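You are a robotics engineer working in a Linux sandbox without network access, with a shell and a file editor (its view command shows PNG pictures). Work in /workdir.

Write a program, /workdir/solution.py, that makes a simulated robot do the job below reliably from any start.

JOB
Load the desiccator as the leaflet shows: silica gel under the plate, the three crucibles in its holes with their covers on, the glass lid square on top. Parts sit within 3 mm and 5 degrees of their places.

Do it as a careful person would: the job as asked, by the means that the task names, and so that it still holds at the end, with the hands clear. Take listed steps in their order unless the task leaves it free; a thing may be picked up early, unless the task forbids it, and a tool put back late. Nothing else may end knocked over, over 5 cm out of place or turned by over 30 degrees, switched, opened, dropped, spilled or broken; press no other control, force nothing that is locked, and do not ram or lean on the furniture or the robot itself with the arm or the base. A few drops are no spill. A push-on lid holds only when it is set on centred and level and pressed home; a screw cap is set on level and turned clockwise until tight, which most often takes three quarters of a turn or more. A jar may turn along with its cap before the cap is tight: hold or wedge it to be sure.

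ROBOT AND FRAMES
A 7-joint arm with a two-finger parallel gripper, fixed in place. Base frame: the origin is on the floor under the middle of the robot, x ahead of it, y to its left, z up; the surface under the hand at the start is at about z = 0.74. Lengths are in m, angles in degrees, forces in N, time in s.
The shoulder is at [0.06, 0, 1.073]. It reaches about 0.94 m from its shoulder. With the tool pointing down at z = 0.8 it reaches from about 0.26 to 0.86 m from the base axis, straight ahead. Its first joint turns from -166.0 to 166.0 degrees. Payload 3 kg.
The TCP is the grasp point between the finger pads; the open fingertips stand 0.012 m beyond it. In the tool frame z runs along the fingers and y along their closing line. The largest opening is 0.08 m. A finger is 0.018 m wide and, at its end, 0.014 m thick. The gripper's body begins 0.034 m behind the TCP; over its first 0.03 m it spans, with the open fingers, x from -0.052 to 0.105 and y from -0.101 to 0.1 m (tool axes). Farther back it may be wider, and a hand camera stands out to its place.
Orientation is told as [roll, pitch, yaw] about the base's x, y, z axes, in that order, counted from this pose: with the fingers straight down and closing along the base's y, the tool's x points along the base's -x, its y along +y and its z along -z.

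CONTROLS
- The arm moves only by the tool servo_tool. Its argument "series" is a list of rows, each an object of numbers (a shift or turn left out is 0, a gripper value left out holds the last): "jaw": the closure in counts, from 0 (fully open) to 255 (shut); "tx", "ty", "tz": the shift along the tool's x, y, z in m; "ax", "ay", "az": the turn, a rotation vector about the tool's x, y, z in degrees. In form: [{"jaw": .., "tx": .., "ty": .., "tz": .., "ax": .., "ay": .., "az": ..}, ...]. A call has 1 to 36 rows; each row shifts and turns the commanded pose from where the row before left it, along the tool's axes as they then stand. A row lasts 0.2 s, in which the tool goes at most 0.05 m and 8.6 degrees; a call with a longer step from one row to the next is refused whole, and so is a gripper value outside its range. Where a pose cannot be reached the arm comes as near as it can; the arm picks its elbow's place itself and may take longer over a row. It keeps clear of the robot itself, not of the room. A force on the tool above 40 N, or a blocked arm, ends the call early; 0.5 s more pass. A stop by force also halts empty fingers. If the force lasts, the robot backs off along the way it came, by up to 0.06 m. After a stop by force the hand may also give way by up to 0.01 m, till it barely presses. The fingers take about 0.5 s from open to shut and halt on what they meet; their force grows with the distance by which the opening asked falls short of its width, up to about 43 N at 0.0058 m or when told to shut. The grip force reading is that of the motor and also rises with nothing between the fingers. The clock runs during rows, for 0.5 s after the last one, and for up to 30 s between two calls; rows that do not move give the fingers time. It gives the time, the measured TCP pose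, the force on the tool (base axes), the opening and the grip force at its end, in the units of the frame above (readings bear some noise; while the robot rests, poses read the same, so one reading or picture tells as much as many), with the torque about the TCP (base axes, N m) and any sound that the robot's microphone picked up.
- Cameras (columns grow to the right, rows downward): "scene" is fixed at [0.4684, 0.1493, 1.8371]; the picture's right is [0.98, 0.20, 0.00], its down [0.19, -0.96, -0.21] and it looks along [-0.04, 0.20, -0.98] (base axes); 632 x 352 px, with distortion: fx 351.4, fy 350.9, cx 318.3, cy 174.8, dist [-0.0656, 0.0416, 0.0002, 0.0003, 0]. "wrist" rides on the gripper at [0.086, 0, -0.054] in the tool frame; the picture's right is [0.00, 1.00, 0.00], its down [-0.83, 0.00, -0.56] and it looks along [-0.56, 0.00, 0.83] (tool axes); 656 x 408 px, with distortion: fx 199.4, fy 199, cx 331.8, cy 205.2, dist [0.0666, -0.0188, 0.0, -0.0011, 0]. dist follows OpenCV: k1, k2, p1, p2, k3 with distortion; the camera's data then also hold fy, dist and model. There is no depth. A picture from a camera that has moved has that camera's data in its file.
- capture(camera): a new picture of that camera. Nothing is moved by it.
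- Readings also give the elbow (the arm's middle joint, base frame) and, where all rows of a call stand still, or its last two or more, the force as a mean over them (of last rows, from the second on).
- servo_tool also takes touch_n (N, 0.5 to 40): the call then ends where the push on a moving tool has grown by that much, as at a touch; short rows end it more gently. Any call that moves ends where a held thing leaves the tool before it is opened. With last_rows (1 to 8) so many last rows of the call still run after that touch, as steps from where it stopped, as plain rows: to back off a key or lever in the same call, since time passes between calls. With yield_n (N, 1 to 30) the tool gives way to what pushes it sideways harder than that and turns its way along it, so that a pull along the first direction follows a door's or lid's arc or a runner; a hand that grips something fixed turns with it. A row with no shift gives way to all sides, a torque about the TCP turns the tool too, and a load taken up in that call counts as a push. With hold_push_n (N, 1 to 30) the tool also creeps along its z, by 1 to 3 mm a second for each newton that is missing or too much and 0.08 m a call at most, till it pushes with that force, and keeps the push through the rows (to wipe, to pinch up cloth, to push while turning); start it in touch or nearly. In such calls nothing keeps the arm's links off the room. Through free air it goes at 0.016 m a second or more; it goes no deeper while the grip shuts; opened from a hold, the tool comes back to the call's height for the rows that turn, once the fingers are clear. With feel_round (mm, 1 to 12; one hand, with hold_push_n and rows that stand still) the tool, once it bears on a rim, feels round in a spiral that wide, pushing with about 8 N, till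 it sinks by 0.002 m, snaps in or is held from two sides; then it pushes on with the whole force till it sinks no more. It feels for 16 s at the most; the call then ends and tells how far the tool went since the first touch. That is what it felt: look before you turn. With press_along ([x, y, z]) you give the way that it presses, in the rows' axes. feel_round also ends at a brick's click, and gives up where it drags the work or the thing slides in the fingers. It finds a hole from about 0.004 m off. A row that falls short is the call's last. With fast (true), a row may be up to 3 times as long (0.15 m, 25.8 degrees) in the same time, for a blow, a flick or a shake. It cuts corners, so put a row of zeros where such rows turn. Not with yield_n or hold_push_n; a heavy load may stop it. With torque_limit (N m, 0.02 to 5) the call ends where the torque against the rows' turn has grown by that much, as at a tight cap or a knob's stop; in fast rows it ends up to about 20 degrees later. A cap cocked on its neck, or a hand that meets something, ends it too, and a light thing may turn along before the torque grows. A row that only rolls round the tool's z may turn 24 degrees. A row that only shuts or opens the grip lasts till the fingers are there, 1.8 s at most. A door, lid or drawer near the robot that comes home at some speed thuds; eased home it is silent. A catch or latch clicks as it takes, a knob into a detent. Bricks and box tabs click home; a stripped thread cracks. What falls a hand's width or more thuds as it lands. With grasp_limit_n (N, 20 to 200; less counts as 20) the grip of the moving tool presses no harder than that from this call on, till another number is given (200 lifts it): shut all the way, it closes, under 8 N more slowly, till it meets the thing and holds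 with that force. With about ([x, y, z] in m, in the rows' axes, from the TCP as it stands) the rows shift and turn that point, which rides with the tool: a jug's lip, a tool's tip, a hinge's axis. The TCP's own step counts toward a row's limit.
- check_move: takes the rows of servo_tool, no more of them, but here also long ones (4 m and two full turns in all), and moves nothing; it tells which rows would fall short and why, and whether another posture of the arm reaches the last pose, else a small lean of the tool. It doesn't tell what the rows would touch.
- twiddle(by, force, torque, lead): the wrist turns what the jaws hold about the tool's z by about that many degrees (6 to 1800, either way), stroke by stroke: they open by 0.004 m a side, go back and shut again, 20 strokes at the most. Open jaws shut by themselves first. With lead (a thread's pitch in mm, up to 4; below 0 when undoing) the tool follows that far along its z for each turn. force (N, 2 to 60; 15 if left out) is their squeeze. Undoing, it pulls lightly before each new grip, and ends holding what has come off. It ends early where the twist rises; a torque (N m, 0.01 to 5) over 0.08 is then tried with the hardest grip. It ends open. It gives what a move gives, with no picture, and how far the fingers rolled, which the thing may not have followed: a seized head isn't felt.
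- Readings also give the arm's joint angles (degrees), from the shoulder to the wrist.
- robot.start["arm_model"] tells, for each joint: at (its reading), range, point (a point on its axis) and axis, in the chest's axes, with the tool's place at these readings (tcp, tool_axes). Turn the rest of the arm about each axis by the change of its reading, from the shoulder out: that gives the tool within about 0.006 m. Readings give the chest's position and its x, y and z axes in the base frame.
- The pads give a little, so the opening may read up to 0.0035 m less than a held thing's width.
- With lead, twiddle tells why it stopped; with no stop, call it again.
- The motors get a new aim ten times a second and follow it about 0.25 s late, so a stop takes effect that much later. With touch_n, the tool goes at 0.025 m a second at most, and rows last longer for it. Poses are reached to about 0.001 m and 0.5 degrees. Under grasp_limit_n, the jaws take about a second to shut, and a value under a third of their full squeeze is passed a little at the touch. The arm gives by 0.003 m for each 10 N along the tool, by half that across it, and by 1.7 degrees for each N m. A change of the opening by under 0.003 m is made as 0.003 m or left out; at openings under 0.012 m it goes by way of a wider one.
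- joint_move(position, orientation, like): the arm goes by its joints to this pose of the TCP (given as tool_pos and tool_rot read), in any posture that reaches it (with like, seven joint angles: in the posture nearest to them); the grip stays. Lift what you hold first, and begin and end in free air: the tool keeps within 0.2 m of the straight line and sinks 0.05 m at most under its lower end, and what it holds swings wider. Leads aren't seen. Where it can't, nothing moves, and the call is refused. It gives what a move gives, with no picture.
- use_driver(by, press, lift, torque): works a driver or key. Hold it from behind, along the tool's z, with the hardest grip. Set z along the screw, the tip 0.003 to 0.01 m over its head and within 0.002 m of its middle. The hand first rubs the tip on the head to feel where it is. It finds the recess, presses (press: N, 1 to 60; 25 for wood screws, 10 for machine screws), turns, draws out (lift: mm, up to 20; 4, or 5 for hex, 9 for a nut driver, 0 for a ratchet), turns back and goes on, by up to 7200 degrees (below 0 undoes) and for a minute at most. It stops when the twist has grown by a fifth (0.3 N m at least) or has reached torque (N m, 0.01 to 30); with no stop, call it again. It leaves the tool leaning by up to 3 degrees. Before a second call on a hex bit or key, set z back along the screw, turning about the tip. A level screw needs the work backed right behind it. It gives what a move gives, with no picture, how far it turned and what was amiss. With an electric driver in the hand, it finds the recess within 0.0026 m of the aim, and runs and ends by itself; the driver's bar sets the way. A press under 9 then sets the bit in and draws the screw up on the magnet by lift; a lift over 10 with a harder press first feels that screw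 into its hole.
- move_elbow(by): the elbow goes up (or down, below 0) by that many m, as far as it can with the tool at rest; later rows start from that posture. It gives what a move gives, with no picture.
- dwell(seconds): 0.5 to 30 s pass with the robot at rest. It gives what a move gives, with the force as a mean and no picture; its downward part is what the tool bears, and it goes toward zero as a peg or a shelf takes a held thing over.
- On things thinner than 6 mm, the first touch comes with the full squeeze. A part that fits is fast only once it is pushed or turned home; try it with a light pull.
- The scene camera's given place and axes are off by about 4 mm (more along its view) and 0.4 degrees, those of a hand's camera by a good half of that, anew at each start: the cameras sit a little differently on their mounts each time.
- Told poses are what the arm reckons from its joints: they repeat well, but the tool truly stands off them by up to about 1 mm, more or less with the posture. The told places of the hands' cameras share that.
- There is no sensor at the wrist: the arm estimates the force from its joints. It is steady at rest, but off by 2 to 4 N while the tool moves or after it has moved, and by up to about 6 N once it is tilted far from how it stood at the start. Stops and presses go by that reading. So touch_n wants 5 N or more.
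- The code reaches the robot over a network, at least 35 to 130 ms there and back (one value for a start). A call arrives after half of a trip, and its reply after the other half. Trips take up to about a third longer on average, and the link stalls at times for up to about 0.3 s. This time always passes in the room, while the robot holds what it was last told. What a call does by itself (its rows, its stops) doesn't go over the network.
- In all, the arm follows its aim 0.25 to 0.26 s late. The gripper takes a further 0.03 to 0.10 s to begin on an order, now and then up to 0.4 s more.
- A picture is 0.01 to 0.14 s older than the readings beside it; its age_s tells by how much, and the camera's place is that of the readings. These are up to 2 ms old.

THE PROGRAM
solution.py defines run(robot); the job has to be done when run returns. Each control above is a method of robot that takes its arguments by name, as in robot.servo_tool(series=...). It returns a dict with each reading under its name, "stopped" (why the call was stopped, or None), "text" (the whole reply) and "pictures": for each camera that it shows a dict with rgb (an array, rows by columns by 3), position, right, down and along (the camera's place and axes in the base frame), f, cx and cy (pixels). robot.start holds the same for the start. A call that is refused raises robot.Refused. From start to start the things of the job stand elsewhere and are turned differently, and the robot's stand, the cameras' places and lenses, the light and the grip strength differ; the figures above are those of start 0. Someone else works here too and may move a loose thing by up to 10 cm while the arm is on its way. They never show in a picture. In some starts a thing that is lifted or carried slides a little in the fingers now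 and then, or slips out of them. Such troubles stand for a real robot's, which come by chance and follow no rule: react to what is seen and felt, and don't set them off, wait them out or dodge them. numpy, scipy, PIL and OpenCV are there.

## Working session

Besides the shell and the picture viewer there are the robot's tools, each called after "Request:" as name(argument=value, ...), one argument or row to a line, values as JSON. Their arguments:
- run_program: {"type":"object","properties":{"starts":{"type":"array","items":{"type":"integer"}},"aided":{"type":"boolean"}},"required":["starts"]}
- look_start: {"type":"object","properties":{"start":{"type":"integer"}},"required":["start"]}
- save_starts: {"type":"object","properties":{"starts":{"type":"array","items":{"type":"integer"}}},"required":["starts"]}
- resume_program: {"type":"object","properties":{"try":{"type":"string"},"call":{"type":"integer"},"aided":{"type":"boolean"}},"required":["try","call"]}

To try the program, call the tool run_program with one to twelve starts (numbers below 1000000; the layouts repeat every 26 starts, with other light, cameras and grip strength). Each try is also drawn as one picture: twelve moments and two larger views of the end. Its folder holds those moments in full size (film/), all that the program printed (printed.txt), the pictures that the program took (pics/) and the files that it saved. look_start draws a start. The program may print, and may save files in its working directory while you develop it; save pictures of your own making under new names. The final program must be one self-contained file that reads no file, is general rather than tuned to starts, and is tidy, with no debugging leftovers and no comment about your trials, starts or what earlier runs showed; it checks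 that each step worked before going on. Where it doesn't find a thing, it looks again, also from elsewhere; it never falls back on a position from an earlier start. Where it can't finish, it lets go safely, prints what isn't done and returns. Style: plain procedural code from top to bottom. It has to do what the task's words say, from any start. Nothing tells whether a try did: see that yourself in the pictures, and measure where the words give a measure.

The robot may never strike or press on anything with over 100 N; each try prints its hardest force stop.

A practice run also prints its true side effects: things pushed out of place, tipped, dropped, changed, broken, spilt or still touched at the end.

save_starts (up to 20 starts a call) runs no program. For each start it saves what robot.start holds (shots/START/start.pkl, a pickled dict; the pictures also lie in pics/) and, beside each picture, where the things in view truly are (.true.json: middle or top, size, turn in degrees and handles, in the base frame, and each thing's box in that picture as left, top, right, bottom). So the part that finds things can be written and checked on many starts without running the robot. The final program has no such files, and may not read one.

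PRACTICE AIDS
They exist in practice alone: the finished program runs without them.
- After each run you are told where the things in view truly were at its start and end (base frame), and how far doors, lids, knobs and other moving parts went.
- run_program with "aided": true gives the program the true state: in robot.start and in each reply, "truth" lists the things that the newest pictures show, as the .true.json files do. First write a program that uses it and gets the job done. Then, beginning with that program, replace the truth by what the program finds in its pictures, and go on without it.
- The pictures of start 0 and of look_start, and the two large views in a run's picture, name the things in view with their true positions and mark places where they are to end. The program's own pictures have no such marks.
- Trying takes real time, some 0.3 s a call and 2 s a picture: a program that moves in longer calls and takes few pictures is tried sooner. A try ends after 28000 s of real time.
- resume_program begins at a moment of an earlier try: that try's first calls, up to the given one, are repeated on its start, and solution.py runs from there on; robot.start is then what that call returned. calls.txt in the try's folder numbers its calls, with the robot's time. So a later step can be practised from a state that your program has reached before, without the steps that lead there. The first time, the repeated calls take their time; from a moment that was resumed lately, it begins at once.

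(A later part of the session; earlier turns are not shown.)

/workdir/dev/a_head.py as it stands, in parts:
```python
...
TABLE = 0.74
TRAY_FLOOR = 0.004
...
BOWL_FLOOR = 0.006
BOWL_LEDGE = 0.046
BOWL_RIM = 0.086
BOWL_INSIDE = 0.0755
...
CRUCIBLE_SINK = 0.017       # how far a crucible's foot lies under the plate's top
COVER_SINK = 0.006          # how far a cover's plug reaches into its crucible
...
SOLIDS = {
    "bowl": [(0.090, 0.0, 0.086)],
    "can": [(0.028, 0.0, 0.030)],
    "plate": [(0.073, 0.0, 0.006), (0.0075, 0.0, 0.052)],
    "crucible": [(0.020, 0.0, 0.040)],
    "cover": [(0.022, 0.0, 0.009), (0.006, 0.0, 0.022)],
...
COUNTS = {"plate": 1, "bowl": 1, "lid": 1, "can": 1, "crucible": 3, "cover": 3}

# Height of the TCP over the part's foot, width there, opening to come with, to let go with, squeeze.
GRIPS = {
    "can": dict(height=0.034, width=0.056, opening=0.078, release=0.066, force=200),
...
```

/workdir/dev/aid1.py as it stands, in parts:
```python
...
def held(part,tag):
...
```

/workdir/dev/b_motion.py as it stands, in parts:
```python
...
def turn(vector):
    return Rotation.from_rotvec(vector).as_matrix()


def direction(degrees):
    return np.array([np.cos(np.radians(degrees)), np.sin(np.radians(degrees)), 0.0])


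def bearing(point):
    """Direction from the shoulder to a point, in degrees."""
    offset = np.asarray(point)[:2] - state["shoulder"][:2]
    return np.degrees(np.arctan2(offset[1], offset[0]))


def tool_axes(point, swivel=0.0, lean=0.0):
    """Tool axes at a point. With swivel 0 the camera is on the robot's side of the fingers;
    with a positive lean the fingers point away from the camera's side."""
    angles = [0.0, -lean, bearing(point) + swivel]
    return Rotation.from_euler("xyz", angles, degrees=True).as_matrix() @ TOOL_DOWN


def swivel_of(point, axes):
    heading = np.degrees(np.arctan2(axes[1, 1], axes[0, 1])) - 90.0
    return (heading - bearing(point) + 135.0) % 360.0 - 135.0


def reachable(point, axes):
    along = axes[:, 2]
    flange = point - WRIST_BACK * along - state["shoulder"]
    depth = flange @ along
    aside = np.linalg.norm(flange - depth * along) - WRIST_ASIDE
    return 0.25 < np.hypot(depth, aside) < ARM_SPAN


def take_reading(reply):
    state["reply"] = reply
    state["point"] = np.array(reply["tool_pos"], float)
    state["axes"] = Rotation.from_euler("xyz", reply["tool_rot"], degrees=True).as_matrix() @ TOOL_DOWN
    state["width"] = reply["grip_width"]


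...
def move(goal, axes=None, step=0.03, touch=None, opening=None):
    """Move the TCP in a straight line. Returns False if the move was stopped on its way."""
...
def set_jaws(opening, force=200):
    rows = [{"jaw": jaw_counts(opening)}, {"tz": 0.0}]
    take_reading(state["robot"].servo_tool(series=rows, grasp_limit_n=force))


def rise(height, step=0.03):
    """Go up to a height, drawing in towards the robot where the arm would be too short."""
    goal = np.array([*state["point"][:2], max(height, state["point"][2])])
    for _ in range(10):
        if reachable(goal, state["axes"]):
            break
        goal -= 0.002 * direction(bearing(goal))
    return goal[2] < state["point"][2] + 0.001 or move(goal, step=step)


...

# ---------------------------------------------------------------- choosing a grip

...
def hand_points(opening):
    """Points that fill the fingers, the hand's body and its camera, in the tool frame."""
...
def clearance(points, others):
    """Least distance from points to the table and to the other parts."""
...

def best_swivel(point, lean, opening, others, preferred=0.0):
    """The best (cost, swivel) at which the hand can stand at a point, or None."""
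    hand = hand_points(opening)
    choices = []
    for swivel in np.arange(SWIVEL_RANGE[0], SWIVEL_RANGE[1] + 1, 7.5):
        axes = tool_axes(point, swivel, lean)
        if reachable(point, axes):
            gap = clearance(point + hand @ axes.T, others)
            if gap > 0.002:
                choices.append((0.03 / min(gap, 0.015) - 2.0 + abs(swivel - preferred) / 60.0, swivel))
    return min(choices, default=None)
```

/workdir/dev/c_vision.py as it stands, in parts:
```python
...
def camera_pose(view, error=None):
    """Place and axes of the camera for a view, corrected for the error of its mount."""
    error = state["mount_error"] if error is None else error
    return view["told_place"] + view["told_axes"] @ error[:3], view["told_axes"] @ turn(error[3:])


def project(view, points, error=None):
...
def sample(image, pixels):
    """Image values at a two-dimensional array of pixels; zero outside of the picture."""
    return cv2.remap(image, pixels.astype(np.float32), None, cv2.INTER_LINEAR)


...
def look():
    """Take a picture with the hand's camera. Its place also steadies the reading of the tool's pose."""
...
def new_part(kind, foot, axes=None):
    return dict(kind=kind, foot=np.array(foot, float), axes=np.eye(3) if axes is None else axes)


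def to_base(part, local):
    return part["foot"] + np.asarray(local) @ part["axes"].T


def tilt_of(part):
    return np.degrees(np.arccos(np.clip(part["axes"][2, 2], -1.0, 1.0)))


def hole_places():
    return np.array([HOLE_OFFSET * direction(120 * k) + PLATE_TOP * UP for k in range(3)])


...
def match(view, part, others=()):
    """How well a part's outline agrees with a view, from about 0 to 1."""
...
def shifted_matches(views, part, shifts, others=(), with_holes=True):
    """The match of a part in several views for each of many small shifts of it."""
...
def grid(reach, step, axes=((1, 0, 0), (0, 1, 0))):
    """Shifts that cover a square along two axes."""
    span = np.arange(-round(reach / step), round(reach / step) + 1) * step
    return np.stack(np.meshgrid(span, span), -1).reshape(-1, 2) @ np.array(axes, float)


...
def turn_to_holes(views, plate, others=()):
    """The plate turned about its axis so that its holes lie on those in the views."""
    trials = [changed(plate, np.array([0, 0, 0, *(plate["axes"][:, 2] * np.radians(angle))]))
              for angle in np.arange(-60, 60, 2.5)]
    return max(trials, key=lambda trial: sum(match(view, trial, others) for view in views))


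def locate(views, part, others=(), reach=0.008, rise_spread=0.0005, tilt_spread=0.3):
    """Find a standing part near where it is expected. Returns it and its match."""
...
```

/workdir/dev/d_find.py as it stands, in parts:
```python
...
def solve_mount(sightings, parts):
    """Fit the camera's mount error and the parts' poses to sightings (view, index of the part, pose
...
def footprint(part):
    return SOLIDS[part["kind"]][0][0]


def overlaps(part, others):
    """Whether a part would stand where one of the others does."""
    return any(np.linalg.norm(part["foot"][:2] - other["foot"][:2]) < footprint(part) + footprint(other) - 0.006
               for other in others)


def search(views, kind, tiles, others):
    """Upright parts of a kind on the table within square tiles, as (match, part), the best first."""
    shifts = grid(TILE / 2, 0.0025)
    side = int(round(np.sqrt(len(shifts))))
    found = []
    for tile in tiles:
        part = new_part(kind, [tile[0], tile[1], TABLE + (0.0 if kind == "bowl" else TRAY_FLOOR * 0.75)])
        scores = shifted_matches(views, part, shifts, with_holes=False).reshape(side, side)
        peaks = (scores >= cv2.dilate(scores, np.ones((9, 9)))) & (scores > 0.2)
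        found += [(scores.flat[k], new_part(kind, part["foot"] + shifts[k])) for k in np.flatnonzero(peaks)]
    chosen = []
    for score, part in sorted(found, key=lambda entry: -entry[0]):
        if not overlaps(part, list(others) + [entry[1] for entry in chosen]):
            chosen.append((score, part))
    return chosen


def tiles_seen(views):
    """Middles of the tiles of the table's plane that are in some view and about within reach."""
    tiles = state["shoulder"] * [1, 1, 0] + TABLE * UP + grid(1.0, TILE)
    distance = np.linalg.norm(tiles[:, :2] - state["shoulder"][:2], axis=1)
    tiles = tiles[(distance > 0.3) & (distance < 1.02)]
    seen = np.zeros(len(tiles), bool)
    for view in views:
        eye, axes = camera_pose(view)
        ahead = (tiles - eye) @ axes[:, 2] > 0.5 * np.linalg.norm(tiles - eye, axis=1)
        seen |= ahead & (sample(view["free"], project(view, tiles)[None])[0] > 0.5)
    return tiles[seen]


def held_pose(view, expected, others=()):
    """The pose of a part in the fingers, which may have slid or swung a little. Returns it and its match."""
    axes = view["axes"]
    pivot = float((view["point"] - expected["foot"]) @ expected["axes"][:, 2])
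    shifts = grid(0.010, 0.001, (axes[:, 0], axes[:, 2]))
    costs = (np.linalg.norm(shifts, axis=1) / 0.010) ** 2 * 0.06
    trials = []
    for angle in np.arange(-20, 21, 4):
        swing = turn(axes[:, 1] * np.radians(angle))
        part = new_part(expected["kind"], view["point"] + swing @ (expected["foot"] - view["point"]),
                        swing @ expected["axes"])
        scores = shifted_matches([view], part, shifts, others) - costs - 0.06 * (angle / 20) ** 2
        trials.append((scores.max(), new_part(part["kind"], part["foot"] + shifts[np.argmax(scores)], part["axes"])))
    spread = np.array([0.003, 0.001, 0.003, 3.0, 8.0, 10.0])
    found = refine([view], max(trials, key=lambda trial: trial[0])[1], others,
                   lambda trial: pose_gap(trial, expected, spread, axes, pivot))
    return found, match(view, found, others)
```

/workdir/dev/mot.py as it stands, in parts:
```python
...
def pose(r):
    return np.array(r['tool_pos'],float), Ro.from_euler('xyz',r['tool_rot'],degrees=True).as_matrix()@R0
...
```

```bash
cd /workdir; python3 - <<'E'
s=open('dev/a_head.py').read()
old=s[s.index('# Height of the TCP over'):]
new='''# The match of its outline with a picture from which a part counts as seen.
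SURE = {"plate": 0.6, "bowl": 0.5, "lid": 0.42, "can": 0.55, "crucible": 0.55, "cover": 0.56}

# Height of the TCP over the part's foot, width there, opening to come with, to let go with, squeeze.
GRIPS = {
    "can": dict(height=0.032, width=0.055, opening=0.078, release=0.066, force=200),
    "plate": dict(height=0.044, width=0.014, opening=0.050, release=0.035, force=200),
    "crucible": dict(height=0.042, width=0.039, opening=0.054, release=0.047, force=25),
    "cover": dict(height=0.0235, width=0.012, opening=0.034, release=0.022, force=25),
    "lid": dict(height=0.071, width=0.034, opening=0.070, release=0.055, force=200),
}
CARRY_HEIGHT = TABLE + 0.115    # of a carried part's foot
LEANS = (0, 5, -5, 10, -10, 15, -15, -20, -25, -30, -35, -40, -45)

UP = np.array([0.0, 0.0, 1.0])
FLAT = np.array([1.0, 1.0, 0.0])
TOOL_DOWN = np.diag([-1.0, 1.0, -1.0])
FULL_OPENING = 0.08
ARM_SPAN = 0.7165           # usable distance from the shoulder to the wrist
WRIST_BACK, WRIST_ASIDE = 0.207, 0.088
SWIVEL_RANGE = (-105.0, 195.0)

state = {}
'''
open('dev/a_head.py','w').write(s.replace(old,new))

s=open('dev/b_motion.py').read()
old=s[s.index('def rise('):s.index('# ---------------------------------------------------------------- choosing a grip')]
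new='''def within_reach(point, axes):
    """The point, drawn in towards the robot where the arm would be too short for it."""
    point = np.array(point, float)
    for _ in range(60):
        if reachable(point, axes):
            break
        point -= 0.002 * direction(bearing(point))
    return point


def rise(height, step=0.03):
    goal = np.array([*state["point"][:2], height])
    return height < state["point"][2] + 0.001 or move(within_reach(goal, state["axes"]), step=step)


def travel(goal, axes, height, opening=None):
    """Go up to a clear height, across, and down to the goal. Returns False if stopped on the way."""
    over = within_reach([*goal[:2], max(height, goal[2])], axes)
    done = rise(height) and move(over, axes, opening=opening)
    return done and (over[2] < goal[2] + 0.001 or move(within_reach(goal, axes), axes))


'''
s=s.replace(old,new)
s=s.replace('''def direction(degrees):''','''def turn_onto(first, second):
    """The least turn that takes one unit vector to another."""
    normal = np.cross(first, second)
    sine = np.linalg.norm(normal)
    return turn(normal / max(sine, 1e-9) * np.arctan2(sine, first @ second))


def direction(degrees):''')
old=s[s.index('def best_swivel('):]
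new='''def grip_pose(part, swivel, lean):
    """Where the TCP stands, and how it is turned, to hold a part."""
    point = to_base(part, GRIPS[part["kind"]]["height"] * UP)
    return point, turn_onto(UP, part["axes"][:, 2]) @ tool_axes(point, swivel, lean)


def best_swivel(part, lean, opening, others, blocked=()):
    """The best (cost, swivel) at which the hand can stand round a part, or None."""
    hand = hand_points(opening)
    others = [other for other in others if distance(other, part) < 0.25]
    choices = []
    for swivel in np.arange(SWIVEL_RANGE[0], SWIVEL_RANGE[1] + 1, 7.5):
        point, axes = grip_pose(part, swivel, lean)
        if reachable(point, axes):
            gap = clearance(point + hand @ axes.T, others)
            cost = abs(swivel - (0.0 if lean >= 0 else 180.0)) / 60.0
            cost += 3.0 * sum(abs(swivel - bad) < 20.0 for bad in blocked)
            if gap > 0.002:
                choices.append((cost + 0.03 / min(gap, 0.015) - 2.0, swivel))
    return min(choices, default=None)
'''
s=s.replace(old,new)
s=s.replace('''    state["width"] = reply["grip_width"]
''','''    state["width"] = reply["grip_width"]
''')
open('dev/b_motion.py','w').write(s)

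s=open('dev/c_vision.py').read()
s=s.replace('''def tilt_of(part):''','''def distance(part, other):
    """How far two parts' feet are apart, seen from above."""
    return np.linalg.norm((part["foot"] - other["foot"])[:2])


def levelled(part):
    return new_part(part["kind"], part["foot"], turn_onto(part["axes"][:, 2], UP) @ part["axes"])


def tilt_of(part):''')
open('dev/c_vision.py','w').write(s)

s=open('dev/d_find.py').read()
old=s[s.index('def overlaps('):s.index('def held_pose(')]
new='''def overlaps(part, others):
    """Whether a part would stand where one of the others does."""
    return any(distance(part, other) < footprint(part) + footprint(other) - 0.006 for other in others)


def in_sight(view, points):
    eye, axes = camera_pose(view)
    ahead = (points - eye) @ axes[:, 2] > 0.5 * np.linalg.norm(points - eye, axis=1)
    return ahead & (sample(view["free"], project(view, points)[None])[0] > 0.5)


def search(views, kind, middle, reach, others):
    """Upright parts of a kind that may stand on the table round a middle, the likeliest first."""
    side = 0.1 if reach > 0.3 else 0.05
    tiles = middle * FLAT + (TABLE + (0.0 if kind == "bowl" else 0.75 * TRAY_FLOOR)) * UP + grid(reach, side)
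    radius = np.linalg.norm((tiles - state["shoulder"])[:, :2], axis=1)
    shifts = grid(side / 2, 0.0025)
    count = int(round(np.sqrt(len(shifts))))
    found = []
    for tile in tiles[(radius > 0.3) & (radius < 1.02)]:
        showing = [view for view in views if in_sight(view, tile + grid(side / 2, side / 2)).any()]
        if showing:
            scores = shifted_matches(showing, new_part(kind, tile), shifts, with_holes=False).reshape(count, count)
            peaks = (scores >= cv2.dilate(scores, np.ones((9, 9)))) & (scores > 0.25)
            found += [(scores.flat[k], new_part(kind, tile + shifts[k])) for k in np.flatnonzero(peaks)]
    chosen = []
    for _, part in sorted(found, key=lambda entry: -entry[0]):
        if not overlaps(part, list(others) + chosen):
            chosen.append(part)
    return chosen


def sight(views, part, others, reach, rise_spread=0.003):
    """A standing part's pose near where it is expected, or None if the views do not show it there.
    A slight tilt is taken for an error of the measurement."""
    if part["kind"] == "bowl":
        found, score = locate(views, part, others, reach, 0.0002, 0.1)
        return found if score > SURE["bowl"] else None
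    found, score = locate(views, part, others, reach, rise_spread, 6.0)
    if part["kind"] == "plate":
        found, score = locate(views, turn_to_holes(views, found, others), others, 0.002, rise_spread, 6.0)
    if tilt_of(found) < 3.5:
        found = levelled(found)
        found["foot"][2] = np.clip(part["foot"][2], found["foot"][2] - 0.002, found["foot"][2] + 0.002)
        found, score = locate(views, found, others, 0.002, min(rise_spread, 0.001), 0.1)
    return found if score > SURE[part["kind"]] else None


def spot_in(view, kind, place, others):
    """A part of a kind that a view shows on the table round a place, or None."""
    for candidate in search([view], kind, place, 0.15, others)[:3]:
        found = sight([view], candidate, others, 0.004)
        if found is not None:
            return found
    return None


'''
s=s.replace(old,new)
s=s.replace('''    spread = np.array([0.003, 0.001, 0.003, 3.0, 8.0, 10.0])''','''    spread = np.array([0.003, 0.001, 0.003, 3.0, 8.0, 10.0])''')
open('dev/d_find.py','w').write(s)
E
cat > dev/e_task.py <<'E'


# ---------------------------------------------------------------- keeping track of the parts

def others_than(*parts):
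    return [other for other in state["parts"] if not any(other is part for part in parts)]


def parts_of(kind):
    return [part for part in state["parts"] if part["kind"] == kind]


def set_pose(part, found):
    part.update(foot=found["foot"], axes=found["axes"])


def contents():
    """The parts that are in or on the bowl."""
    bowl = state["bowl"]
    return [part for part in others_than(bowl, state["held"]) if distance(part, bowl) < BOWL_INSIDE]


def clear_height():
    """A height at which the empty hand passes over everything."""
    tops = [part["foot"][2] + SOLIDS[part["kind"]][-1][2] for part in others_than(state["held"])]
    return max([TABLE + BOWL_RIM] + tops) + 0.05


def look_from(point, swivel=0.0):
    axes = tool_axes(point, swivel)
    travel(np.asarray(point, float), axes, clear_height(), FULL_OPENING)
    return look()


def look_down_on(part, swivel=0.0):
    return look_from([*part["foot"][:2], clear_height()], swivel)


def survey(offset):
    """Three pictures from high up, across the table that the fixed camera is aimed at."""
    camera = state["robot"].start["pictures"]["scene"]
    place, along = np.array(camera["position"], float), np.array(camera["along"], float)
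    aim = bearing(place + along * (TABLE - place[2]) / along[2]) + offset
    angles = sorted([aim - 30.0, aim, aim + 30.0], reverse=bearing(state["point"]) > aim)
    state["survey"] = [look_from(state["shoulder"] * FLAT + 0.55 * direction(angle) + 1.05 * UP) for angle in angles]


def seek(kind, place, others, swivel=0.0):
    """Look for a part round a place from a middling height. Returns it or None."""
    outward = direction(bearing(place))
    radius = np.clip((place - state["shoulder"]) @ outward - 0.03, 0.35, 0.76)
    point = state["shoulder"] * FLAT + radius * outward + max(TABLE + 0.19, clear_height()) * UP
    return spot_in(look_from(point, swivel), kind, place, others)


def find(kind, others, near=None):
    """Find a part that is none of the others: round a place first, then anywhere on the table."""
    for swivel in (0.0, 70.0, -70.0) if near is not None else ():
        found = seek(kind, near, others, swivel)
        if found is not None:
            return found
    for offset, swivel in ((None, 0.0), (15.0, 50.0), (-15.0, -50.0), (45.0, 0.0), (-45.0, 0.0)):
        if offset is not None:
            survey(offset)
        for candidate in search(state["survey"], kind, state["shoulder"], 1.0, others)[:3]:
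            found = seek(kind, candidate["foot"], others, swivel)
            if found is not None:
                return found
    return None


def find_again(part):
    """Find a part that is not where it was thought to be. Returns False if it is nowhere to be seen."""
    if part["kind"] == "bowl":
        found = find("bowl", others_than(part, *contents()), part["foot"])
        if found is not None:
            follow_bowl(found, look_down_on(found))
    else:
        found = find(part["kind"], others_than(part), part["foot"])
        if found is not None:
            set_pose(part, found)
    return found is not None


def follow_bowl(found, view):
    """Take a new pose of the bowl; if it has been moved, what is in it has gone along and may have turned."""
    bowl, inside = state["bowl"], contents()
    shift = (found["foot"] - bowl["foot"]) * FLAT
    rest = others_than(bowl, *inside)

    def turned(part, angle):
        spin = turn(np.radians(angle) * UP)
        return new_part(part["kind"], found["foot"] + spin @ (part["foot"] + shift - found["foot"]), spin @ part["axes"])

    def fit(angle):
        trials = [turned(part, angle) for part in inside]
        return sum(match(view, trial, trials + rest) for trial in trials if trial["kind"] != "can")

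    angle = max(np.arange(-60, 60, 2.0), key=fit) if np.linalg.norm(shift) > 0.004 else 0.0
    for part in inside:
        set_pose(part, turned(part, angle))
    bowl["foot"] = bowl["foot"] + shift


def track_bowl(view):
    """Bring the bowl and what is in it up to date. Returns False if the view does not show it."""
    bowl = state["bowl"]
    found = sight([view], bowl, others_than(bowl), 0.008)
    if found is None:
        found = spot_in(view, "bowl", bowl["foot"], others_than(bowl, state["held"], *contents()))
    if found is not None:
        follow_bowl(found, view)
    return found is not None


def calibrate():
    """Measure how the hand's camera sits on its mount, from pictures all round the plate and one of the bowl."""
    parts = [state["plate"], state["bowl"]]
    views = []
    for swivel, height, back in ((0, 0.17, 0.06), (-90, 0.12, -0.02), (0, 0.085, 0.0), (90, 0.12, 0.02),
                                 (180, 0.11, -0.03)):
        point = parts[0]["foot"] + height * UP
        views.append((look_from(point - back * direction(bearing(point) + swivel), swivel), 0))
    views.append((look_from(parts[1]["foot"] + 0.17 * UP), 1))
    fitted = parts
    for _ in range(2):
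        located = [locate([view], fitted[k], (), 0.012, 0.004, 0.7) for view, k in views]
        if any(score < SURE[found["kind"]] for found, score in located):
            return False
        fitted, misfits = solve_mount([(*views[k], found) for k, (found, _) in enumerate(located)], parts)
    if max(misfits) > 0.4:
        state["mount_error"] = np.zeros(6)
        return False
    for part, found in zip(parts, fitted):
        set_pose(part, levelled(found))
    return True


def take_stock():
    """Find all the parts and calibrate the camera. Returns what is amiss, or None."""
    survey(0.0)
    for kind, count in COUNTS.items():
        for _ in range(count):
            found = find(kind, state["parts"])
            if found is None:
                return f"a {kind} was not found"
            state["parts"].append(found)
            state[kind] = found
        if kind == "bowl":
            if not (calibrate() or any(find_again(state["plate"]) and find_again(found) and calibrate()
                                       for _ in range(2))):
                return "the camera could not be calibrated"
    return None


# ---------------------------------------------------------------- planning a move

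def place_of(part, target):
    """The part as it is to stand at a target: (support, point in its frame), or (None, point on the table)."""
    support, point = target
    return new_part(part["kind"], point if support is None else to_base(support, point), levelled(part)["axes"])


def release_place(part, target, lean):
    """Where a part is let go. The hand is wider than the bowl, so the can is let go a little over its floor."""
    place = place_of(part, target)
    if part["kind"] == "can" and target[0] is not None:
        place["foot"][2] = TABLE + BOWL_RIM + 0.0025 + 0.00045 * abs(lean) - 0.034 - GRIPS["can"]["height"]
    return place


def release_swivel(part, target, lean):
    return best_swivel(release_place(part, target, lean), lean, GRIPS[part["kind"]]["release"], others_than(part))


def plan_grip(part, target, blocked):
    """The (swivel, lean) of a grip with which a part can be taken and set at a target, or None."""
    plans = []
    for lean in LEANS:
        into_bowl = target[0] is not None and part["kind"] != "lid"
        if (into_bowl and abs(lean) > 10) or (plans and min(plans)[0] < abs(lean) / 3):
            break
        take = best_swivel(part, lean, GRIPS[part["kind"]]["opening"], others_than(part), blocked)
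        give = take and release_swivel(part, target, lean)
        if give:
            plans.append((take[0] + give[0] + abs(lean) / 3, take[1], lean))
    return min(plans)[1:] if plans else None


def free_spots(part):
    """Bare, flat places among the parts and within easy reach, as targets, the best first."""
    others = others_than(part)
    feet = np.array([other["foot"] for other in state["parts"]])
    hull = cv2.convexHull(np.float32(feet[:, :2]))
    disc = grid(footprint(part) + 0.012, 0.002)
    disc = disc[np.linalg.norm(disc, axis=1) < footprint(part) + 0.012]
    spots = []
    for point in feet.mean(0) * FLAT + TABLE * UP + grid(0.45, 0.015):
        spot = new_part(part["kind"], point)
        if (0.42 < np.linalg.norm((point - state["shoulder"])[:2]) < 0.77
                and cv2.pointPolygonTest(hull, tuple(map(float, point[:2])), True) > -0.03
                and min(distance(spot, other) - footprint(other) for other in others) > footprint(part) + 0.02):
            edges = [sample(view["light"]["edges"], project(view, point + disc)[None])[0]
                     for view in state["survey"] if in_sight(view, point + disc).all()]
            if edges:
                roughness = np.percentile(np.mean([(found ** 2).sum(1) for found in edges], axis=0), 97)
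                spots.append((roughness + 0.3 * distance(spot, part), point))
    return [(None, point) for _, point in sorted(spots, key=lambda entry: entry[0])]


def plan_stopover(part, target, blocked):
    """For a part that needs a new grip on its way: a place to set it down and the grip to get it there."""
    for spot in free_spots(part)[:12]:
        plan = plan_grip(part, spot, blocked)
        before = dict(part)
        set_pose(part, place_of(part, spot))
        onward = plan and plan_grip(part, target, ())
        set_pose(part, before)
        if onward:
            return spot, plan
    return None, None


# ---------------------------------------------------------------- taking up and setting down

def note_hold(pose):
    """Keep the held part's pose in the tool frame."""
    state["hold"] = (state["axes"].T @ (pose["foot"] - state["point"]), state["axes"].T @ pose["axes"])


def holding():
    """Whether the part is still in the fingers; its pose is carried along with the hand."""
    part = state["held"]
    if part is None:
        return False
    offset, axes = state["hold"]
    part.update(foot=state["point"] + state["axes"] @ offset, axes=state["axes"] @ axes)
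    if abs(state["width"] - GRIPS[part["kind"]]["width"]) > 0.004 or state["reply"]["grip_force"] < 5.0:
        state["held"] = None
    return state["held"] is not None


def watch_hold(view):
    """Allow for a part having slid or swung in the fingers."""
    part = state["held"]
    found, score = held_pose(view, part)
    if score < 0.35:
        return
    middle = SOLIDS[part["kind"]][-1][2] / 2 * UP
    shift = to_base(found, middle) - to_base(part, middle)
    swing = np.degrees(np.arccos(np.clip(found["axes"][:, 2] @ part["axes"][:, 2], -1.0, 1.0)))
    if swing > SWING_SEEN[part["kind"]] or np.linalg.norm(shift * FLAT) > 0.0035:
        set_pose(part, found)
    elif abs(shift[2]) > 0.002:
        part["foot"] = part["foot"] + shift[2] * UP
    note_hold(part)


def pick_up(part, swivel, lean, blocked):
    """Take a part and lift it. Returns False if it is not in the hand after that."""
    grip, others = GRIPS[part["kind"]], others_than(part)
    point, axes = grip_pose(part, swivel, lean)
    travel(point + 0.05 * UP, axes, clear_height(), grip["opening"])
    found = sight([look()], part, others, 0.010)
    if found is None:
        return False
    as_planned = distance(found, part) < 0.006 and found["axes"][:, 2] @ part["axes"][:, 2] > np.cos(np.radians(3.0))
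    set_pose(part, found)
    if not as_planned:
        return False
    point, axes = grip_pose(part, swivel, lean)
    if not move(point, axes, step=0.005, touch=7.0) and state["point"][2] > point[2] + 0.0015:
        blocked.append(swivel)
        return False
    found, score = locate([look()], part, others, 0.006, 0.0003, 0.3)
    if score < 0.4 or distance(found, part) > 0.003:
        return False
    closing = state["axes"][:, 1]
    middle = to_base(part, grip["height"] * UP)
    note_hold(new_part(part["kind"], part["foot"] + closing * ((state["point"] - middle) @ closing), part["axes"]))
    set_jaws(0.0, grip["force"])
    state["held"] = part
    if holding():
        rise(state["point"][2] + 0.03, step=0.015)
    return holding()


def hand_pose_for(place, swivel, lean):
    """The pose of the TCP at which the held part stands upright at a place."""
    offset, part_axes = state["hold"]
    axes = tool_axes(place["foot"], swivel, lean)
    axes = turn_onto(axes @ part_axes[:, 2], UP) @ axes
    return place["foot"] - axes @ offset, axes


def track_support(view, support):
    """Bring the pose of what a part is to rest on up to date. Returns False if the bowl is not seen."""
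    if not track_bowl(view):
        return False
    if support is not state["bowl"]:
        found, score = locate([view], support, others_than(support), 0.003, 0.0003, 0.1)
        if score > SURE[support["kind"]] and distance(found, support) < 0.003:
            set_pose(support, found)
    return True


def lower(part, target, swivel, lean):
    """Lower the held part to its target. Returns False if something is not as expected on the way."""
    place = release_place(part, target, lean)
    point, axes = hand_pose_for(place, swivel, lean)
    near = max(point[2] + 0.02, TABLE + 0.08)
    if part["kind"] == "plate":
        near = max(near, point[2] - place["foot"][2] + TABLE + BOWL_RIM + 0.006)
    if not move([*point[:2], near], axes, step=0.005, touch=8.0):
        return False
    view = look()
    if not holding():
        return False
    if target[0] is not None:
        found, score = locate([view], state["bowl"], others_than(state["bowl"]), 0.006, 0.0002, 0.1)
        if score < 0.25 or distance(found, state["bowl"]) > 0.003:
            return False
    watch_hold(view)
    point, axes = hand_pose_for(place, swivel, lean)
    if place["foot"][2] > place_of(part, target)["foot"][2] + 0.005:
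        point[2] = place["foot"][2] + GRIPS[part["kind"]]["height"]
        return move(point, axes, step=0.003, touch=6.0)
    move(point - 0.003 * UP, axes, step=0.003, touch=6.0)
    return state["point"][2] < point[2] + (0.004 if target[0] is not None else 0.007)


def put_down(part, target, lean):
    """Carry the held part to a target and let it go there. Returns False if it was lost or is still held."""
    for _ in range(5):
        choice = release_swivel(part, target, lean)
        if choice is None:
            return False
        aimed = place_of(part, target)
        over = new_part(part["kind"], aimed["foot"] * FLAT + CARRY_HEIGHT * UP)
        point, axes = hand_pose_for(over, choice[1], lean)
        travel(point, axes, point[2])
        view = look()
        if not holding():
            return False
        watch_hold(view)
        if target[0] is not None and not track_support(view, target[0]):
            return False
        if distance(place_of(part, target), aimed) < 0.005 and lower(part, target, choice[1], lean) and holding():
            state["held"] = None
            set_jaws(GRIPS[part["kind"]]["release"])
            part["foot"][2] = min(part["foot"][2], max(aimed["foot"][2], TABLE + TRAY_FLOOR / 2))
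            return True
        if not holding():
            return False
    return False


def let_go(part, source, lean):
    """Set a part that is still in the hand back on the table, and lift the open hand clear."""
    for spot in [source] + free_spots(part)[:3] if holding() else ():
        if holding() and put_down(part, spot, lean):
            break
    if holding():
        move(state["point"] * FLAT + (TABLE + GRIPS[part["kind"]]["height"] - 0.003) * UP, step=0.004, touch=6.0)
        holding()
    state["held"] = None
    set_jaws(max(state["width"], GRIPS[part["kind"]]["release"]))
    rise(clear_height(), step=0.015)


def is_seated(part, target):
    """Look whether a part sits at its target; in doubt, from a second side too."""
    rise(clear_height(), step=0.015)
    views = []
    for side in (0.0, 80.0):
        swivel = swivel_of(state["point"], state["axes"])
        at_hand = not side and np.linalg.norm((state["point"] - part["foot"])[:2]) < 0.02
        views.append(look() if at_hand else look_down_on(part, side if swivel < 40.0 else 0.0))
        if part["kind"] != "lid":
            track_bowl(views[-1])
        place = place_of(part, target)
        found = sight(views, place, others_than(part), 0.008, 0.0007 if len(views) == 1 else 0.002)
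        if found is not None:
            set_pose(part, found)
            middle = SOLIDS[part["kind"]][-1][2] / 2 * UP
            gap = np.linalg.norm(to_base(found, middle) - to_base(place, middle))
            if gap < (0.0018, 0.0024)[len(views) - 1] and tilt_of(found) < 4.0:
                print(f"{part['kind']} seated, {1000 * gap:.1f} mm off")
                return True
    return False


def retrieve(part):
    """Find a part after it was missed, slipped or did not seat. Returns False if it is nowhere to be seen."""
    bowl = state["bowl"]
    if distance(part, bowl) < BOWL_INSIDE:
        view = look_down_on(bowl)
        if not track_bowl(view) and not find_again(bowl):
            return False
        found = sight([view], part, others_than(part), 0.02)
        if found is not None:
            set_pose(part, found)
            return True
    return find_again(part)


def load(part, target):
    """Bring a part to its target, again if need be. Returns whether it sits there."""
    blocked = []
    for _ in range(8):
        stop, plan = target, plan_grip(part, target, blocked)
        if plan is None:
            stop, plan = plan_stopover(part, target, blocked)
        if plan is None:
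            return False
        source = (None, part["foot"].copy())
        if pick_up(part, *plan, blocked) and put_down(part, stop, plan[1]):
            if stop is target and is_seated(part, target):
                return True
        else:
            stuck = holding()
            let_go(part, source, plan[1])
            if stuck and not find_again(state["bowl"]):
                return False
        if not retrieve(part):
            return False
        if distance(part, place_of(part, target)) < 0.003 and is_seated(part, target):
            return True
    return False


# ---------------------------------------------------------------- the job

def load_all():
    """Load the parts in the leaflet's order. Returns what is amiss, or None."""
    bowl, plate = state["bowl"], state["plate"]
    if not load(state["can"], (bowl, BOWL_FLOOR * UP)):
        return "the silica gel is not in its place"
    if not load(plate, (bowl, BOWL_LEDGE * UP)):
        return "the plate is not on its ledge"
    holes = sorted(hole_places(), key=lambda hole: -np.linalg.norm(to_base(plate, hole) - state["shoulder"]))
    crucibles = sorted(parts_of("crucible"), key=lambda part: -np.linalg.norm(part["foot"] - state["shoulder"]))
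    for crucible, hole in zip(crucibles, holes):
        if not load(crucible, (plate, hole - CRUCIBLE_SINK * UP)):
            return "a crucible is not in its hole"
    seats = [(crucible, (SOLIDS["crucible"][0][2] - COVER_SINK) * UP) for crucible in crucibles]
    for cover, seat in zip(parts_of("cover"), seats):
        if not load(cover, seat):
            return "a cover is not on its crucible"
    for cover, seat in zip(parts_of("cover")[:-1], seats):
        if not is_seated(cover, seat) and not (retrieve(cover) and load(cover, seat)):
            return "a cover is not on its crucible"
    if not load(state["lid"], (bowl, BOWL_RIM * UP)):
        return "the lid is not on the bowl"
    return None


def run(robot):
    state.update(robot=robot, shoulder=np.array([0.06, 0.0, 1.073]), mount_error=np.zeros(6), mounts=[],
                 parts=[], held=None)
    take_reading(robot.start)
    amiss = take_stock() or load_all()
    rise(clear_height())
    park = state["shoulder"] * FLAT + 0.5 * direction(bearing(state["point"])) + 1.05 * UP
    move(park, tool_axes(park))
    print("The desiccator is loaded." if amiss is None else f"Not done: {amiss}, nor are the steps after that.")
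E
python3 - <<'E'
s=open('/workdir/dev/a_head.py').read()
s=s.replace('''
# Height of the TCP over''','''# The least swing of a part in the fingers that the camera tells from none, in degrees.
SWING_SEEN = {"plate": 2.5, "lid": 2.5, "can": 2.5, "crucible": 3.5, "cover": 9.0}

# Height of the TCP over''')
open('/workdir/dev/a_head.py','w').write(s)
E
cat > dev/z_dev.py <<'E'


# ---- development tail
import pickle as _pk, time as _tm, traceback as _tb
_LOG=open('log.txt','w'); _REC=[]; _D=[0]; _T=[[]]
_print=print
def _fmt(x):
    if isinstance(x,dict) and 'foot' in x:
        t=[q for q in _T[0] if q['name'].split()[-1]==x['kind']]; e=''
        if t:
            c=to_base(x,UP*t[0]['size'][2]/2); q=min(t,key=lambda q:np.linalg.norm(c-q['centre'])); e=' err%s t%d'%(np.round((c-q['centre'])*1000).astype(int).tolist(),q['tilt'])
        return '<%s %s %.0f%s>'%(x['kind'],np.round(x['foot']*1000,1).tolist(),tilt_of(x),e)
    if isinstance(x,dict): return 'V'
    if isinstance(x,np.ndarray): return str(np.round(x,4).tolist()) if x.ndim==1 else 'M'
    if isinstance(x,(list,tuple)): return '('+' '.join(map(_fmt,x))+')' if len(x)<4 and (not x or not isinstance(x[0],dict) or isinstance(x,tuple)) else '[%d]'%len(x)
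    if isinstance(x,(float,np.floating)): return '%.4g'%x
    return str(x)
def _log(*a): _LOG.write(' '*_D[0]+' '.join(map(str,a))+'\n'); _LOG.flush()
def print(*a): _log('##',*a)
def _wrap(name,enter):
    f=globals()[name]
    def g(*a,**k):
        if enter: _log('>',name,*map(_fmt,a)); _D[0]+=1
        try: r=f(*a,**k)
        finally:
            if enter: _D[0]-=1
        if enter: _log('<',name,_fmt(r),'t=%.0f'%state['reply']['t'])
        elif name=='move':
            if not r or np.linalg.norm(state['point']-a[0])>0.003: _log('move',_fmt(np.array(a[0])),'at',_fmt(state['point']),str(state['reply']['stopped'])[:60],state['reply']['force'],state['width'])
        elif name=='watch_hold': _log(name,_fmt(state['held']),_fmt(state['hold'][0]),state['width'],state['reply']['grip_force'])
        elif name=='solve_mount': _log(name,np.round(r[1],2),_fmt(state['mount_error']))
        else: _log(name,_fmt(r))
        return r
    globals()[name]=g
for _n in 'seek find find_again calibrate pick_up put_down lower let_go is_seated retrieve load plan_stopover'.split(): _wrap(_n,True)
for _n in 'move locate held_pose watch_hold plan_grip solve_mount'.split(): _wrap(_n,False)
class _R:
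    def __init__(s,r): s.r=r; s.start=r.start; s.Refused=r.Refused; s.n=0
    def __getattr__(s,n):
        def g(**k):
            r=getattr(s.r,n)(**k); s.n+=1
            if n=='capture':
                _T[0]=r.get('truth',[]); _log('pic',len(_REC),'call',s.n)
                _REC.append(dict(tag=str(len(_REC)),pic=r['pictures'][k['camera']],r={a:b for a,b in state['reply'].items() if a!='pictures'},truth=_T[0],cal=state['mount_error'],parts=_pk.loads(_pk.dumps(state['parts']))))
            else:
                for l in r['text'].split('\n'):
                    if 'sound' in l or 'hear' in l or 'thud' in l: _log('SOUND',l[:100])
            return r
        return g
_run=run
def run(robot):
    t=_tm.process_time()
    try: _run(_R(robot))
    except Exception: _log(_tb.format_exc()); _print(_tb.format_exc())
    finally:
        for o in _REC: o['pic']=dict(o['pic'],rgb=cv2.imencode('.webp',o['pic']['rgb'],[cv2.IMWRITE_WEBP_QUALITY,101])[1])
        _pk.dump(_REC,open('views.pkl','wb'))
    L=open('log.txt').read().split('\n')
    _print('cpu %.0f'%(_tm.process_time()-t),'pics',len(_REC),'picks',sum('> pick_up' in l for l in L),[l.strip()[3:] for l in L if l.strip().startswith('##')][-1:])
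E
cat > build.sh <<'E'
#!/bin/bash
cd /workdir; cat dev/a_head.py dev/b_motion.py dev/c_vision.py dev/d_find.py dev/e_task.py > solution.py
[ "$1" = dev ] && cat dev/z_dev.py >> solution.py
python3 -m py_compile solution.py; python3 -m pyflakes solution.py 2>/dev/null; wc -l solution.py
E
chmod +x build.sh; ./build.sh dev; df -h /workdir | tail -1; du -sh runs/008_start19/*
```

```text
1186 solution.py
/dev/vda        252G  2.6G   79G   4% /
8.0K	runs/008_start19/calls.txt
2.6M	runs/008_start19/film
1.3M	runs/008_start19/film.png
8.0K	runs/008_start19/log.txt
27M	runs/008_start19/pics
0	runs/008_start19/printed.txt
16K	runs/008_start19/solution.py
65M	runs/008_start19/views.pkl
```

Request:
run_program(
  starts=[19,23],
  aided=true,
)

```text
start 19: the program ran to its end; ended at 133 s after 59 calls; force stops 0; side effects: none; picture: runs/010_start19/film.png
truly, at the start (base frame, m): desiccator bowl middle [0.539, 0.466, 0.783], turned -56.0 degrees; silica gel can middle [0.775, 0.036, 0.755], turned 0.0 degrees; porcelain plate middle [0.219, 0.577, 0.77], turned -27.0 degrees; crucible middle [0.655, 0.345, 0.764], turned -45.0 degrees; crucible cover middle [0.573, 0.194, 0.751], turned 137.0 degrees; crucible middle [0.706, 0.294, 0.764], turned -45.0 degrees; crucible cover middle [0.646, 0.235, 0.755], turned -45.0 degrees; crucible middle [0.757, 0.243, 0.764], turned -45.0 degrees; crucible cover middle [0.699, 0.182, 0.755], turned -45.0 degrees; desiccator lid middle [0.362, 0.708, 0.783], turned -47.0 degrees; crucible tray middle [0.7, 0.24, 0.745], turned -45.0 degrees
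truly, at the end (base frame, m): desiccator bowl middle [0.539, 0.466, 0.783], turned -56.0 degrees; silica gel can middle [0.775, 0.036, 0.755], turned 0.0 degrees; porcelain plate middle [0.219, 0.577, 0.77], turned -27.0 degrees; crucible middle [0.655, 0.345, 0.764], turned -45.0 degrees; crucible cover middle [0.573, 0.194, 0.751], turned 137.0 degrees; crucible middle [0.706, 0.294, 0.764], turned -45.0 degrees; crucible cover middle [0.646, 0.235, 0.755], turned -45.0 degrees; crucible middle [0.757, 0.243, 0.764], turned -45.0 degrees; crucible cover middle [0.699, 0.182, 0.755], turned -45.0 degrees; desiccator lid middle [0.362, 0.708, 0.783], turned -47.0 degrees; desiccator tray middle [0.297, 0.648, 0.745], turned -47.0 degrees
cpu 15 pics 28 picks 0 ['Not done: a bowl was not found, nor are the steps after that.']

start 23: the program ran to its end; ended at 184 s after 110 calls; force stops 0; side effects: none; picture: runs/010_start23/film.png
truly, at the start (base frame, m): desiccator bowl middle [0.528, 0.324, 0.783], turned -50.0 degrees; silica gel can middle [0.938, -0.006, 0.755], turned 117.0 degrees; porcelain plate middle [0.299, 0.409, 0.77], turned -20.0 degrees; crucible middle [0.725, 0.204, 0.764], turned -45.0 degrees; crucible cover middle [0.605, 0.085, 0.751], turned -164.0 degrees; crucible middle [0.776, 0.153, 0.764], turned -45.0 degrees; crucible cover middle [0.717, 0.093, 0.755], turned -45.0 degrees; crucible middle [0.827, 0.102, 0.764], turned -45.0 degrees; crucible cover middle [0.769, 0.041, 0.755], turned -45.0 degrees; desiccator lid middle [0.424, 0.558, 0.783], turned -40.0 degrees; desiccator tray middle [0.367, 0.491, 0.745], turned -40.0 degrees
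truly, at the end (base frame, m): desiccator bowl middle [0.528, 0.324, 0.783], turned -50.0 degrees; silica gel can middle [0.938, -0.006, 0.755], turned 117.0 degrees; porcelain plate middle [0.299, 0.409, 0.77], turned -20.0 degrees; crucible middle [0.725, 0.204, 0.764], turned -45.0 degrees; crucible cover middle [0.605, 0.085, 0.751], turned -164.0 degrees; crucible middle [0.776, 0.153, 0.764], turned -45.0 degrees; crucible cover middle [0.717, 0.093, 0.755], turned -45.0 degrees; crucible middle [0.827, 0.102, 0.764], turned -45.0 degrees; crucible cover middle [0.769, 0.041, 0.755], turned -45.0 degrees; desiccator lid middle [0.424, 0.558, 0.783], turned -40.0 degrees; crucible tray middle [0.771, 0.099, 0.745], turned -45.0 degrees
cpu 23 pics 38 picks 8 ['Not done: the silica gel is not in its place, nor are the steps after that.']
```

```bash
cd /workdir; head -48 runs/010_start19/log.txt | cut -c1-170; echo; sed -n 1,400p runs/010_start23/log.txt | grep -v "^ *pic " | sed -n '12,100p' | cut -c1-170
```

```text
pic 0 call 2
pic 1 call 4
pic 2 call 6
> find plate ()
 > seek plate [0.22, 0.5725, 0.743] () 0
  pic 3 call 8
  locate (<plate [220.7, 575.7, 740.9] 1 err[2, -1, -3] t0> 0.7893)
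  locate (<plate [220.6, 575.5, 740.7] 0 err[2, -1, -3] t0> 0.9775)
  locate (<plate [220.5, 575.3, 740.9] 0 err[2, -2, -3] t0> 0.9789)
 < seek <plate [220.5, 575.3, 740.9] 0 err[2, -2, -3] t0> t=11
< find <plate [220.5, 575.3, 740.9] 0 err[2, -2, -3] t0> t=11
> find bowl [1]
 > seek bowl [0.5375, 0.46, 0.74] [1] 0
  pic 4 call 10
  locate (<bowl [538.1, 461.8, 740.0] 0 err[-1, -4, 0] t0> 0.4117)
 < seek None t=16
 > seek bowl [-0.19, 0.6125, 0.74] [1] 0
  pic 5 call 12
 < seek None t=22
 pic 6 call 14
 pic 7 call 16
 pic 8 call 18
 > seek bowl [0.5375, 0.4625, 0.74] [1] 50
  pic 9 call 20
  locate (<bowl [540.4, 463.4, 740.0] 0 err[1, -3, 0] t0> 0.3947)
  locate (<bowl [386.3, 583.4, 740.0] 0 err[-153, 117, 0] t0> 0.2373)
  locate (<bowl [709.0, 416.6, 740.0] 0 err[170, -49, 0] t0> 0.1073)
 < seek None t=35
 > seek bowl [-0.4275, 0.67, 0.74] [1] 50
  pic 10 call 22
 < seek None t=43
 > seek bowl [-0.59, 0.825, 0.74] [1] 50
  pic 11 call 24
 < seek None t=44
 pic 12 call 26
 pic 13 call 28
 pic 14 call 30
 > seek bowl [0.5375, 0.4625, 0.74] [1] -50
  pic 15 call 32
  locate (<bowl [536.2, 463.6, 740.0] 0 err[-3, -2, 0] t0> 0.4866)
 < seek None t=62
 pic 16 call 34
 pic 17 call 36
 pic 18 call 38
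 > seek bowl [0.5375, 0.465, 0.74] [1] 0
  pic 19 call 40
  locate (<bowl [688.3, 515.0, 740.0] 0 err[149, 49, 0] t0> 0.3063)
  locate (<bowl [589.5, 291.7, 740.0] 0 err[50, -174, 0] t0> 0.2044)

< find <bowl [528.4, 325.1, 740.1] 0 err[0, 1, 0] t0> t=18
> calibrate
 locate (<plate [299.2, 411.1, 743.9] 0 err[0, 2, 0] t0> 0.9631)
 locate (<plate [299.7, 411.2, 743.9] 0 err[1, 2, 0] t0> 0.988)
 locate (<plate [299.1, 410.6, 743.9] 0 err[0, 2, 0] t0> 0.9634)
 locate (<plate [299.5, 410.1, 744.3] 0 err[0, 1, 0] t0> 0.9914)
 locate (<plate [300.5, 410.4, 744.0] 0 err[1, 1, 0] t0> 0.9906)
 locate (<bowl [528.3, 325.0, 740.1] 0 err[0, 1, 0] t0> 0.9137)
 solve_mount [0.1  0.17 0.15 0.14 0.14 0.18] [-0.0007, 0.0005, 0.0002, 0.0015, 0.0009, -0.0009]
 locate (<plate [299.8, 411.0, 743.9] 0 err[1, 2, 0] t0> 0.9634)
 locate (<plate [299.6, 410.6, 744.0] 0 err[1, 2, 0] t0> 0.988)
 locate (<plate [299.8, 410.6, 743.9] 0 err[1, 2, 0] t0> 0.9635)
 locate (<plate [299.6, 410.7, 744.3] 0 err[0, 2, 0] t0> 0.9914)
 locate (<plate [299.8, 410.5, 744.1] 0 err[1, 1, 0] t0> 0.9906)
 locate (<bowl [528.8, 324.7, 740.1] 0 err[1, 1, 0] t0> 0.9134)
 solve_mount [0.09 0.17 0.15 0.14 0.14 0.18] [-0.0007, 0.0005, 0.0002, 0.0015, 0.0009, -0.0009]
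< calibrate True t=50
> find lid [2]
 > seek lid [0.4225, 0.56, 0.743] [2] 0
  locate (<lid [424.2, 558.5, 744.5] 0 err[0, 0, 0] t0> 0.7224)
  locate (<lid [424.3, 558.5, 744.4] 0 err[0, 1, 0] t0> 0.7223)
 < seek <lid [424.3, 558.5, 744.4] 0 err[0, 1, 0] t0> t=54
< find <lid [424.3, 558.5, 744.4] 0 err[0, 1, 0] t0> t=54
> find can [3]
 > seek can [0.935, -0.005, 0.743] [3] 0
  move [0.82, -0.0043, 0.93] at [0.8179, -0.0052, 0.928] None [0.3, -0.3, 0.2] 0.0801
  locate (<can [937.3, -5.8, 741.7] 1 err[0, 0, 2] t0> 0.8552)
  locate (<can [936.6, -5.8, 742.7] 0 err[-1, 0, 3] t0> 0.8521)
 < seek <can [936.6, -5.8, 742.7] 0 err[-1, 0, 3] t0> t=61
< find <can [936.6, -5.8, 742.7] 0 err[-1, 0, 3] t0> t=61
> find crucible [4]
 > seek crucible [0.7275, 0.205, 0.743] [4] 0
  locate (<crucible [778.1, 153.3, 744.2] 1 err[2, 0, 0] t0> 0.8512)
  locate (<crucible [778.1, 153.2, 743.3] 0 err[2, 0, -1] t0> 0.8464)
 < seek <crucible [778.1, 153.2, 743.3] 0 err[2, 0, -1] t0> t=65
< find <crucible [778.1, 153.2, 743.3] 0 err[2, 0, -1] t0> t=65
> find crucible [5]
 > seek crucible [0.7275, 0.205, 0.743] [5] 0
  locate (<crucible [828.9, 102.3, 744.0] 1 err[1, 0, 0] t0> 0.7753)
  locate (<crucible [828.9, 102.2, 743.3] 0 err[2, 0, -1] t0> 0.7892)
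 < seek <crucible [828.9, 102.2, 743.3] 0 err[2, 0, -1] t0> t=67
< find <crucible [828.9, 102.2, 743.3] 0 err[2, 0, -1] t0> t=67
> find crucible [6]
 > seek crucible [0.7275, 0.205, 0.743] [6] 0
  locate (<crucible [727.6, 205.2, 743.6] 2 err[2, 1, 0] t0> 0.8743)
  locate (<crucible [726.7, 204.1, 743.3] 0 err[2, 0, -1] t0> 0.8915)
 < seek <crucible [726.7, 204.1, 743.3] 0 err[2, 0, -1] t0> t=69
< find <crucible [726.7, 204.1, 743.3] 0 err[2, 0, -1] t0> t=69
> find cover [7]
 > seek cover [0.7175, 0.0925, 0.743] [7] 0
  locate (<cover [717.5, 93.4, 743.9] 2 err[1, 1, 0] t0> 0.789)
  locate (<cover [717.8, 93.7, 743.3] 0 err[1, 1, -1] t0> 0.7802)
 < seek <cover [717.8, 93.7, 743.3] 0 err[1, 1, -1] t0> t=71
< find <cover [717.8, 93.7, 743.3] 0 err[1, 1, -1] t0> t=71
> find cover [8]
 > seek cover [0.77, 0.04, 0.743] [8] 0
  locate (<cover [770.0, 41.2, 743.7] 0 err[1, 0, 0] t0> 0.8091)
  locate (<cover [770.3, 41.3, 743.2] 0 err[1, 0, -1] t0> 0.8107)
 < seek <cover [770.3, 41.3, 743.2] 0 err[1, 0, -1] t0> t=74
< find <cover [770.3, 41.3, 743.2] 0 err[1, 0, -1] t0> t=74
> find cover [9]
 > seek cover [0.605, 0.085, 0.743] [9] 0
  locate (<cover [605.3, 84.7, 741.5] 1 err[0, 0, 1] t0> 0.7292)
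  locate (<cover [604.5, 84.7, 742.8] 0 err[0, 0, 3] t0> 0.7564)
 < seek <cover [604.5, 84.7, 742.8] 0 err[0, 0, 3] t0> t=77
< find <cover [604.5, 84.7, 742.8] 0 err[0, 0, 3] t0> t=77
> load <can [936.6, -5.8, 742.7] 0 err[-1, 0, 3] t0> (<bowl [528.8, 324.7, 740.1] 0 err[1, 1, 0] t0> [0.0, 0.0, 0.006])
 plan_grip None
 > plan_stopover <can [936.6, -5.8, 742.7] 0 err[-1, 0, 3] t0> (<bowl [528.8, 324.7, 740.1] 0 err[1, 1, 0] t0> [0.0, 0.0, 0.006]) ()
  plan_grip (180 -30)
  plan_grip (82.5 5)
 < plan_stopover ((None [0.5566, 0.1817, 0.74]) (180 -30)) t=77
 > pick_up <can [936.6, -5.8, 742.7] 0 err[-1, 0, 3] t0> 180 -30 ()
  locate (<can [937.6, -7.5, 741.7] 6 err[1, -1, 2] t0> 0.9045)
 < pick_up False t=84
 > let_go <can [937.6, -7.5, 741.7] 6 err[1, -1, 2] t0> (None [0.9366, -0.0058, 0.7427]) -30
 < let_go None t=87
 > retrieve <can [937.6, -7.5, 741.7] 6 err[1, -1, 2] t0>
  > find_again <can [937.6, -7.5, 741.7] 6 err[1, -1, 2] t0>
   > find can [9] [0.9376, -0.0075, 0.7417]
    > seek can [0.9376, -0.0075, 0.7417] [9] 0
     move [0.82, -0.0065, 0.93] at [0.8918, -0.0064, 0.896] None [0.0, -0.3, -0.7] 0.0801
     locate (<can [938.9, -5.2, 742.2] 4 err[1, 0, 2] t0> 0.9106)
    < seek <can [938.9, -5.2, 742.2] 4 err[1, 0, 2] t0> t=90
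   < find <can [938.9, -5.2, 742.2] 4 err[1, 0, 2] t0> t=90
  < find_again True t=90
 < retrieve True t=90
 plan_grip None
 > plan_stopover <can [938.9, -5.2, 742.2] 4 err[1, 0, 2] t0> (<bowl [528.8, 324.7, 740.1] 0 err[1, 1, 0] t0> [0.0, 0.0, 0.006]) ()
```

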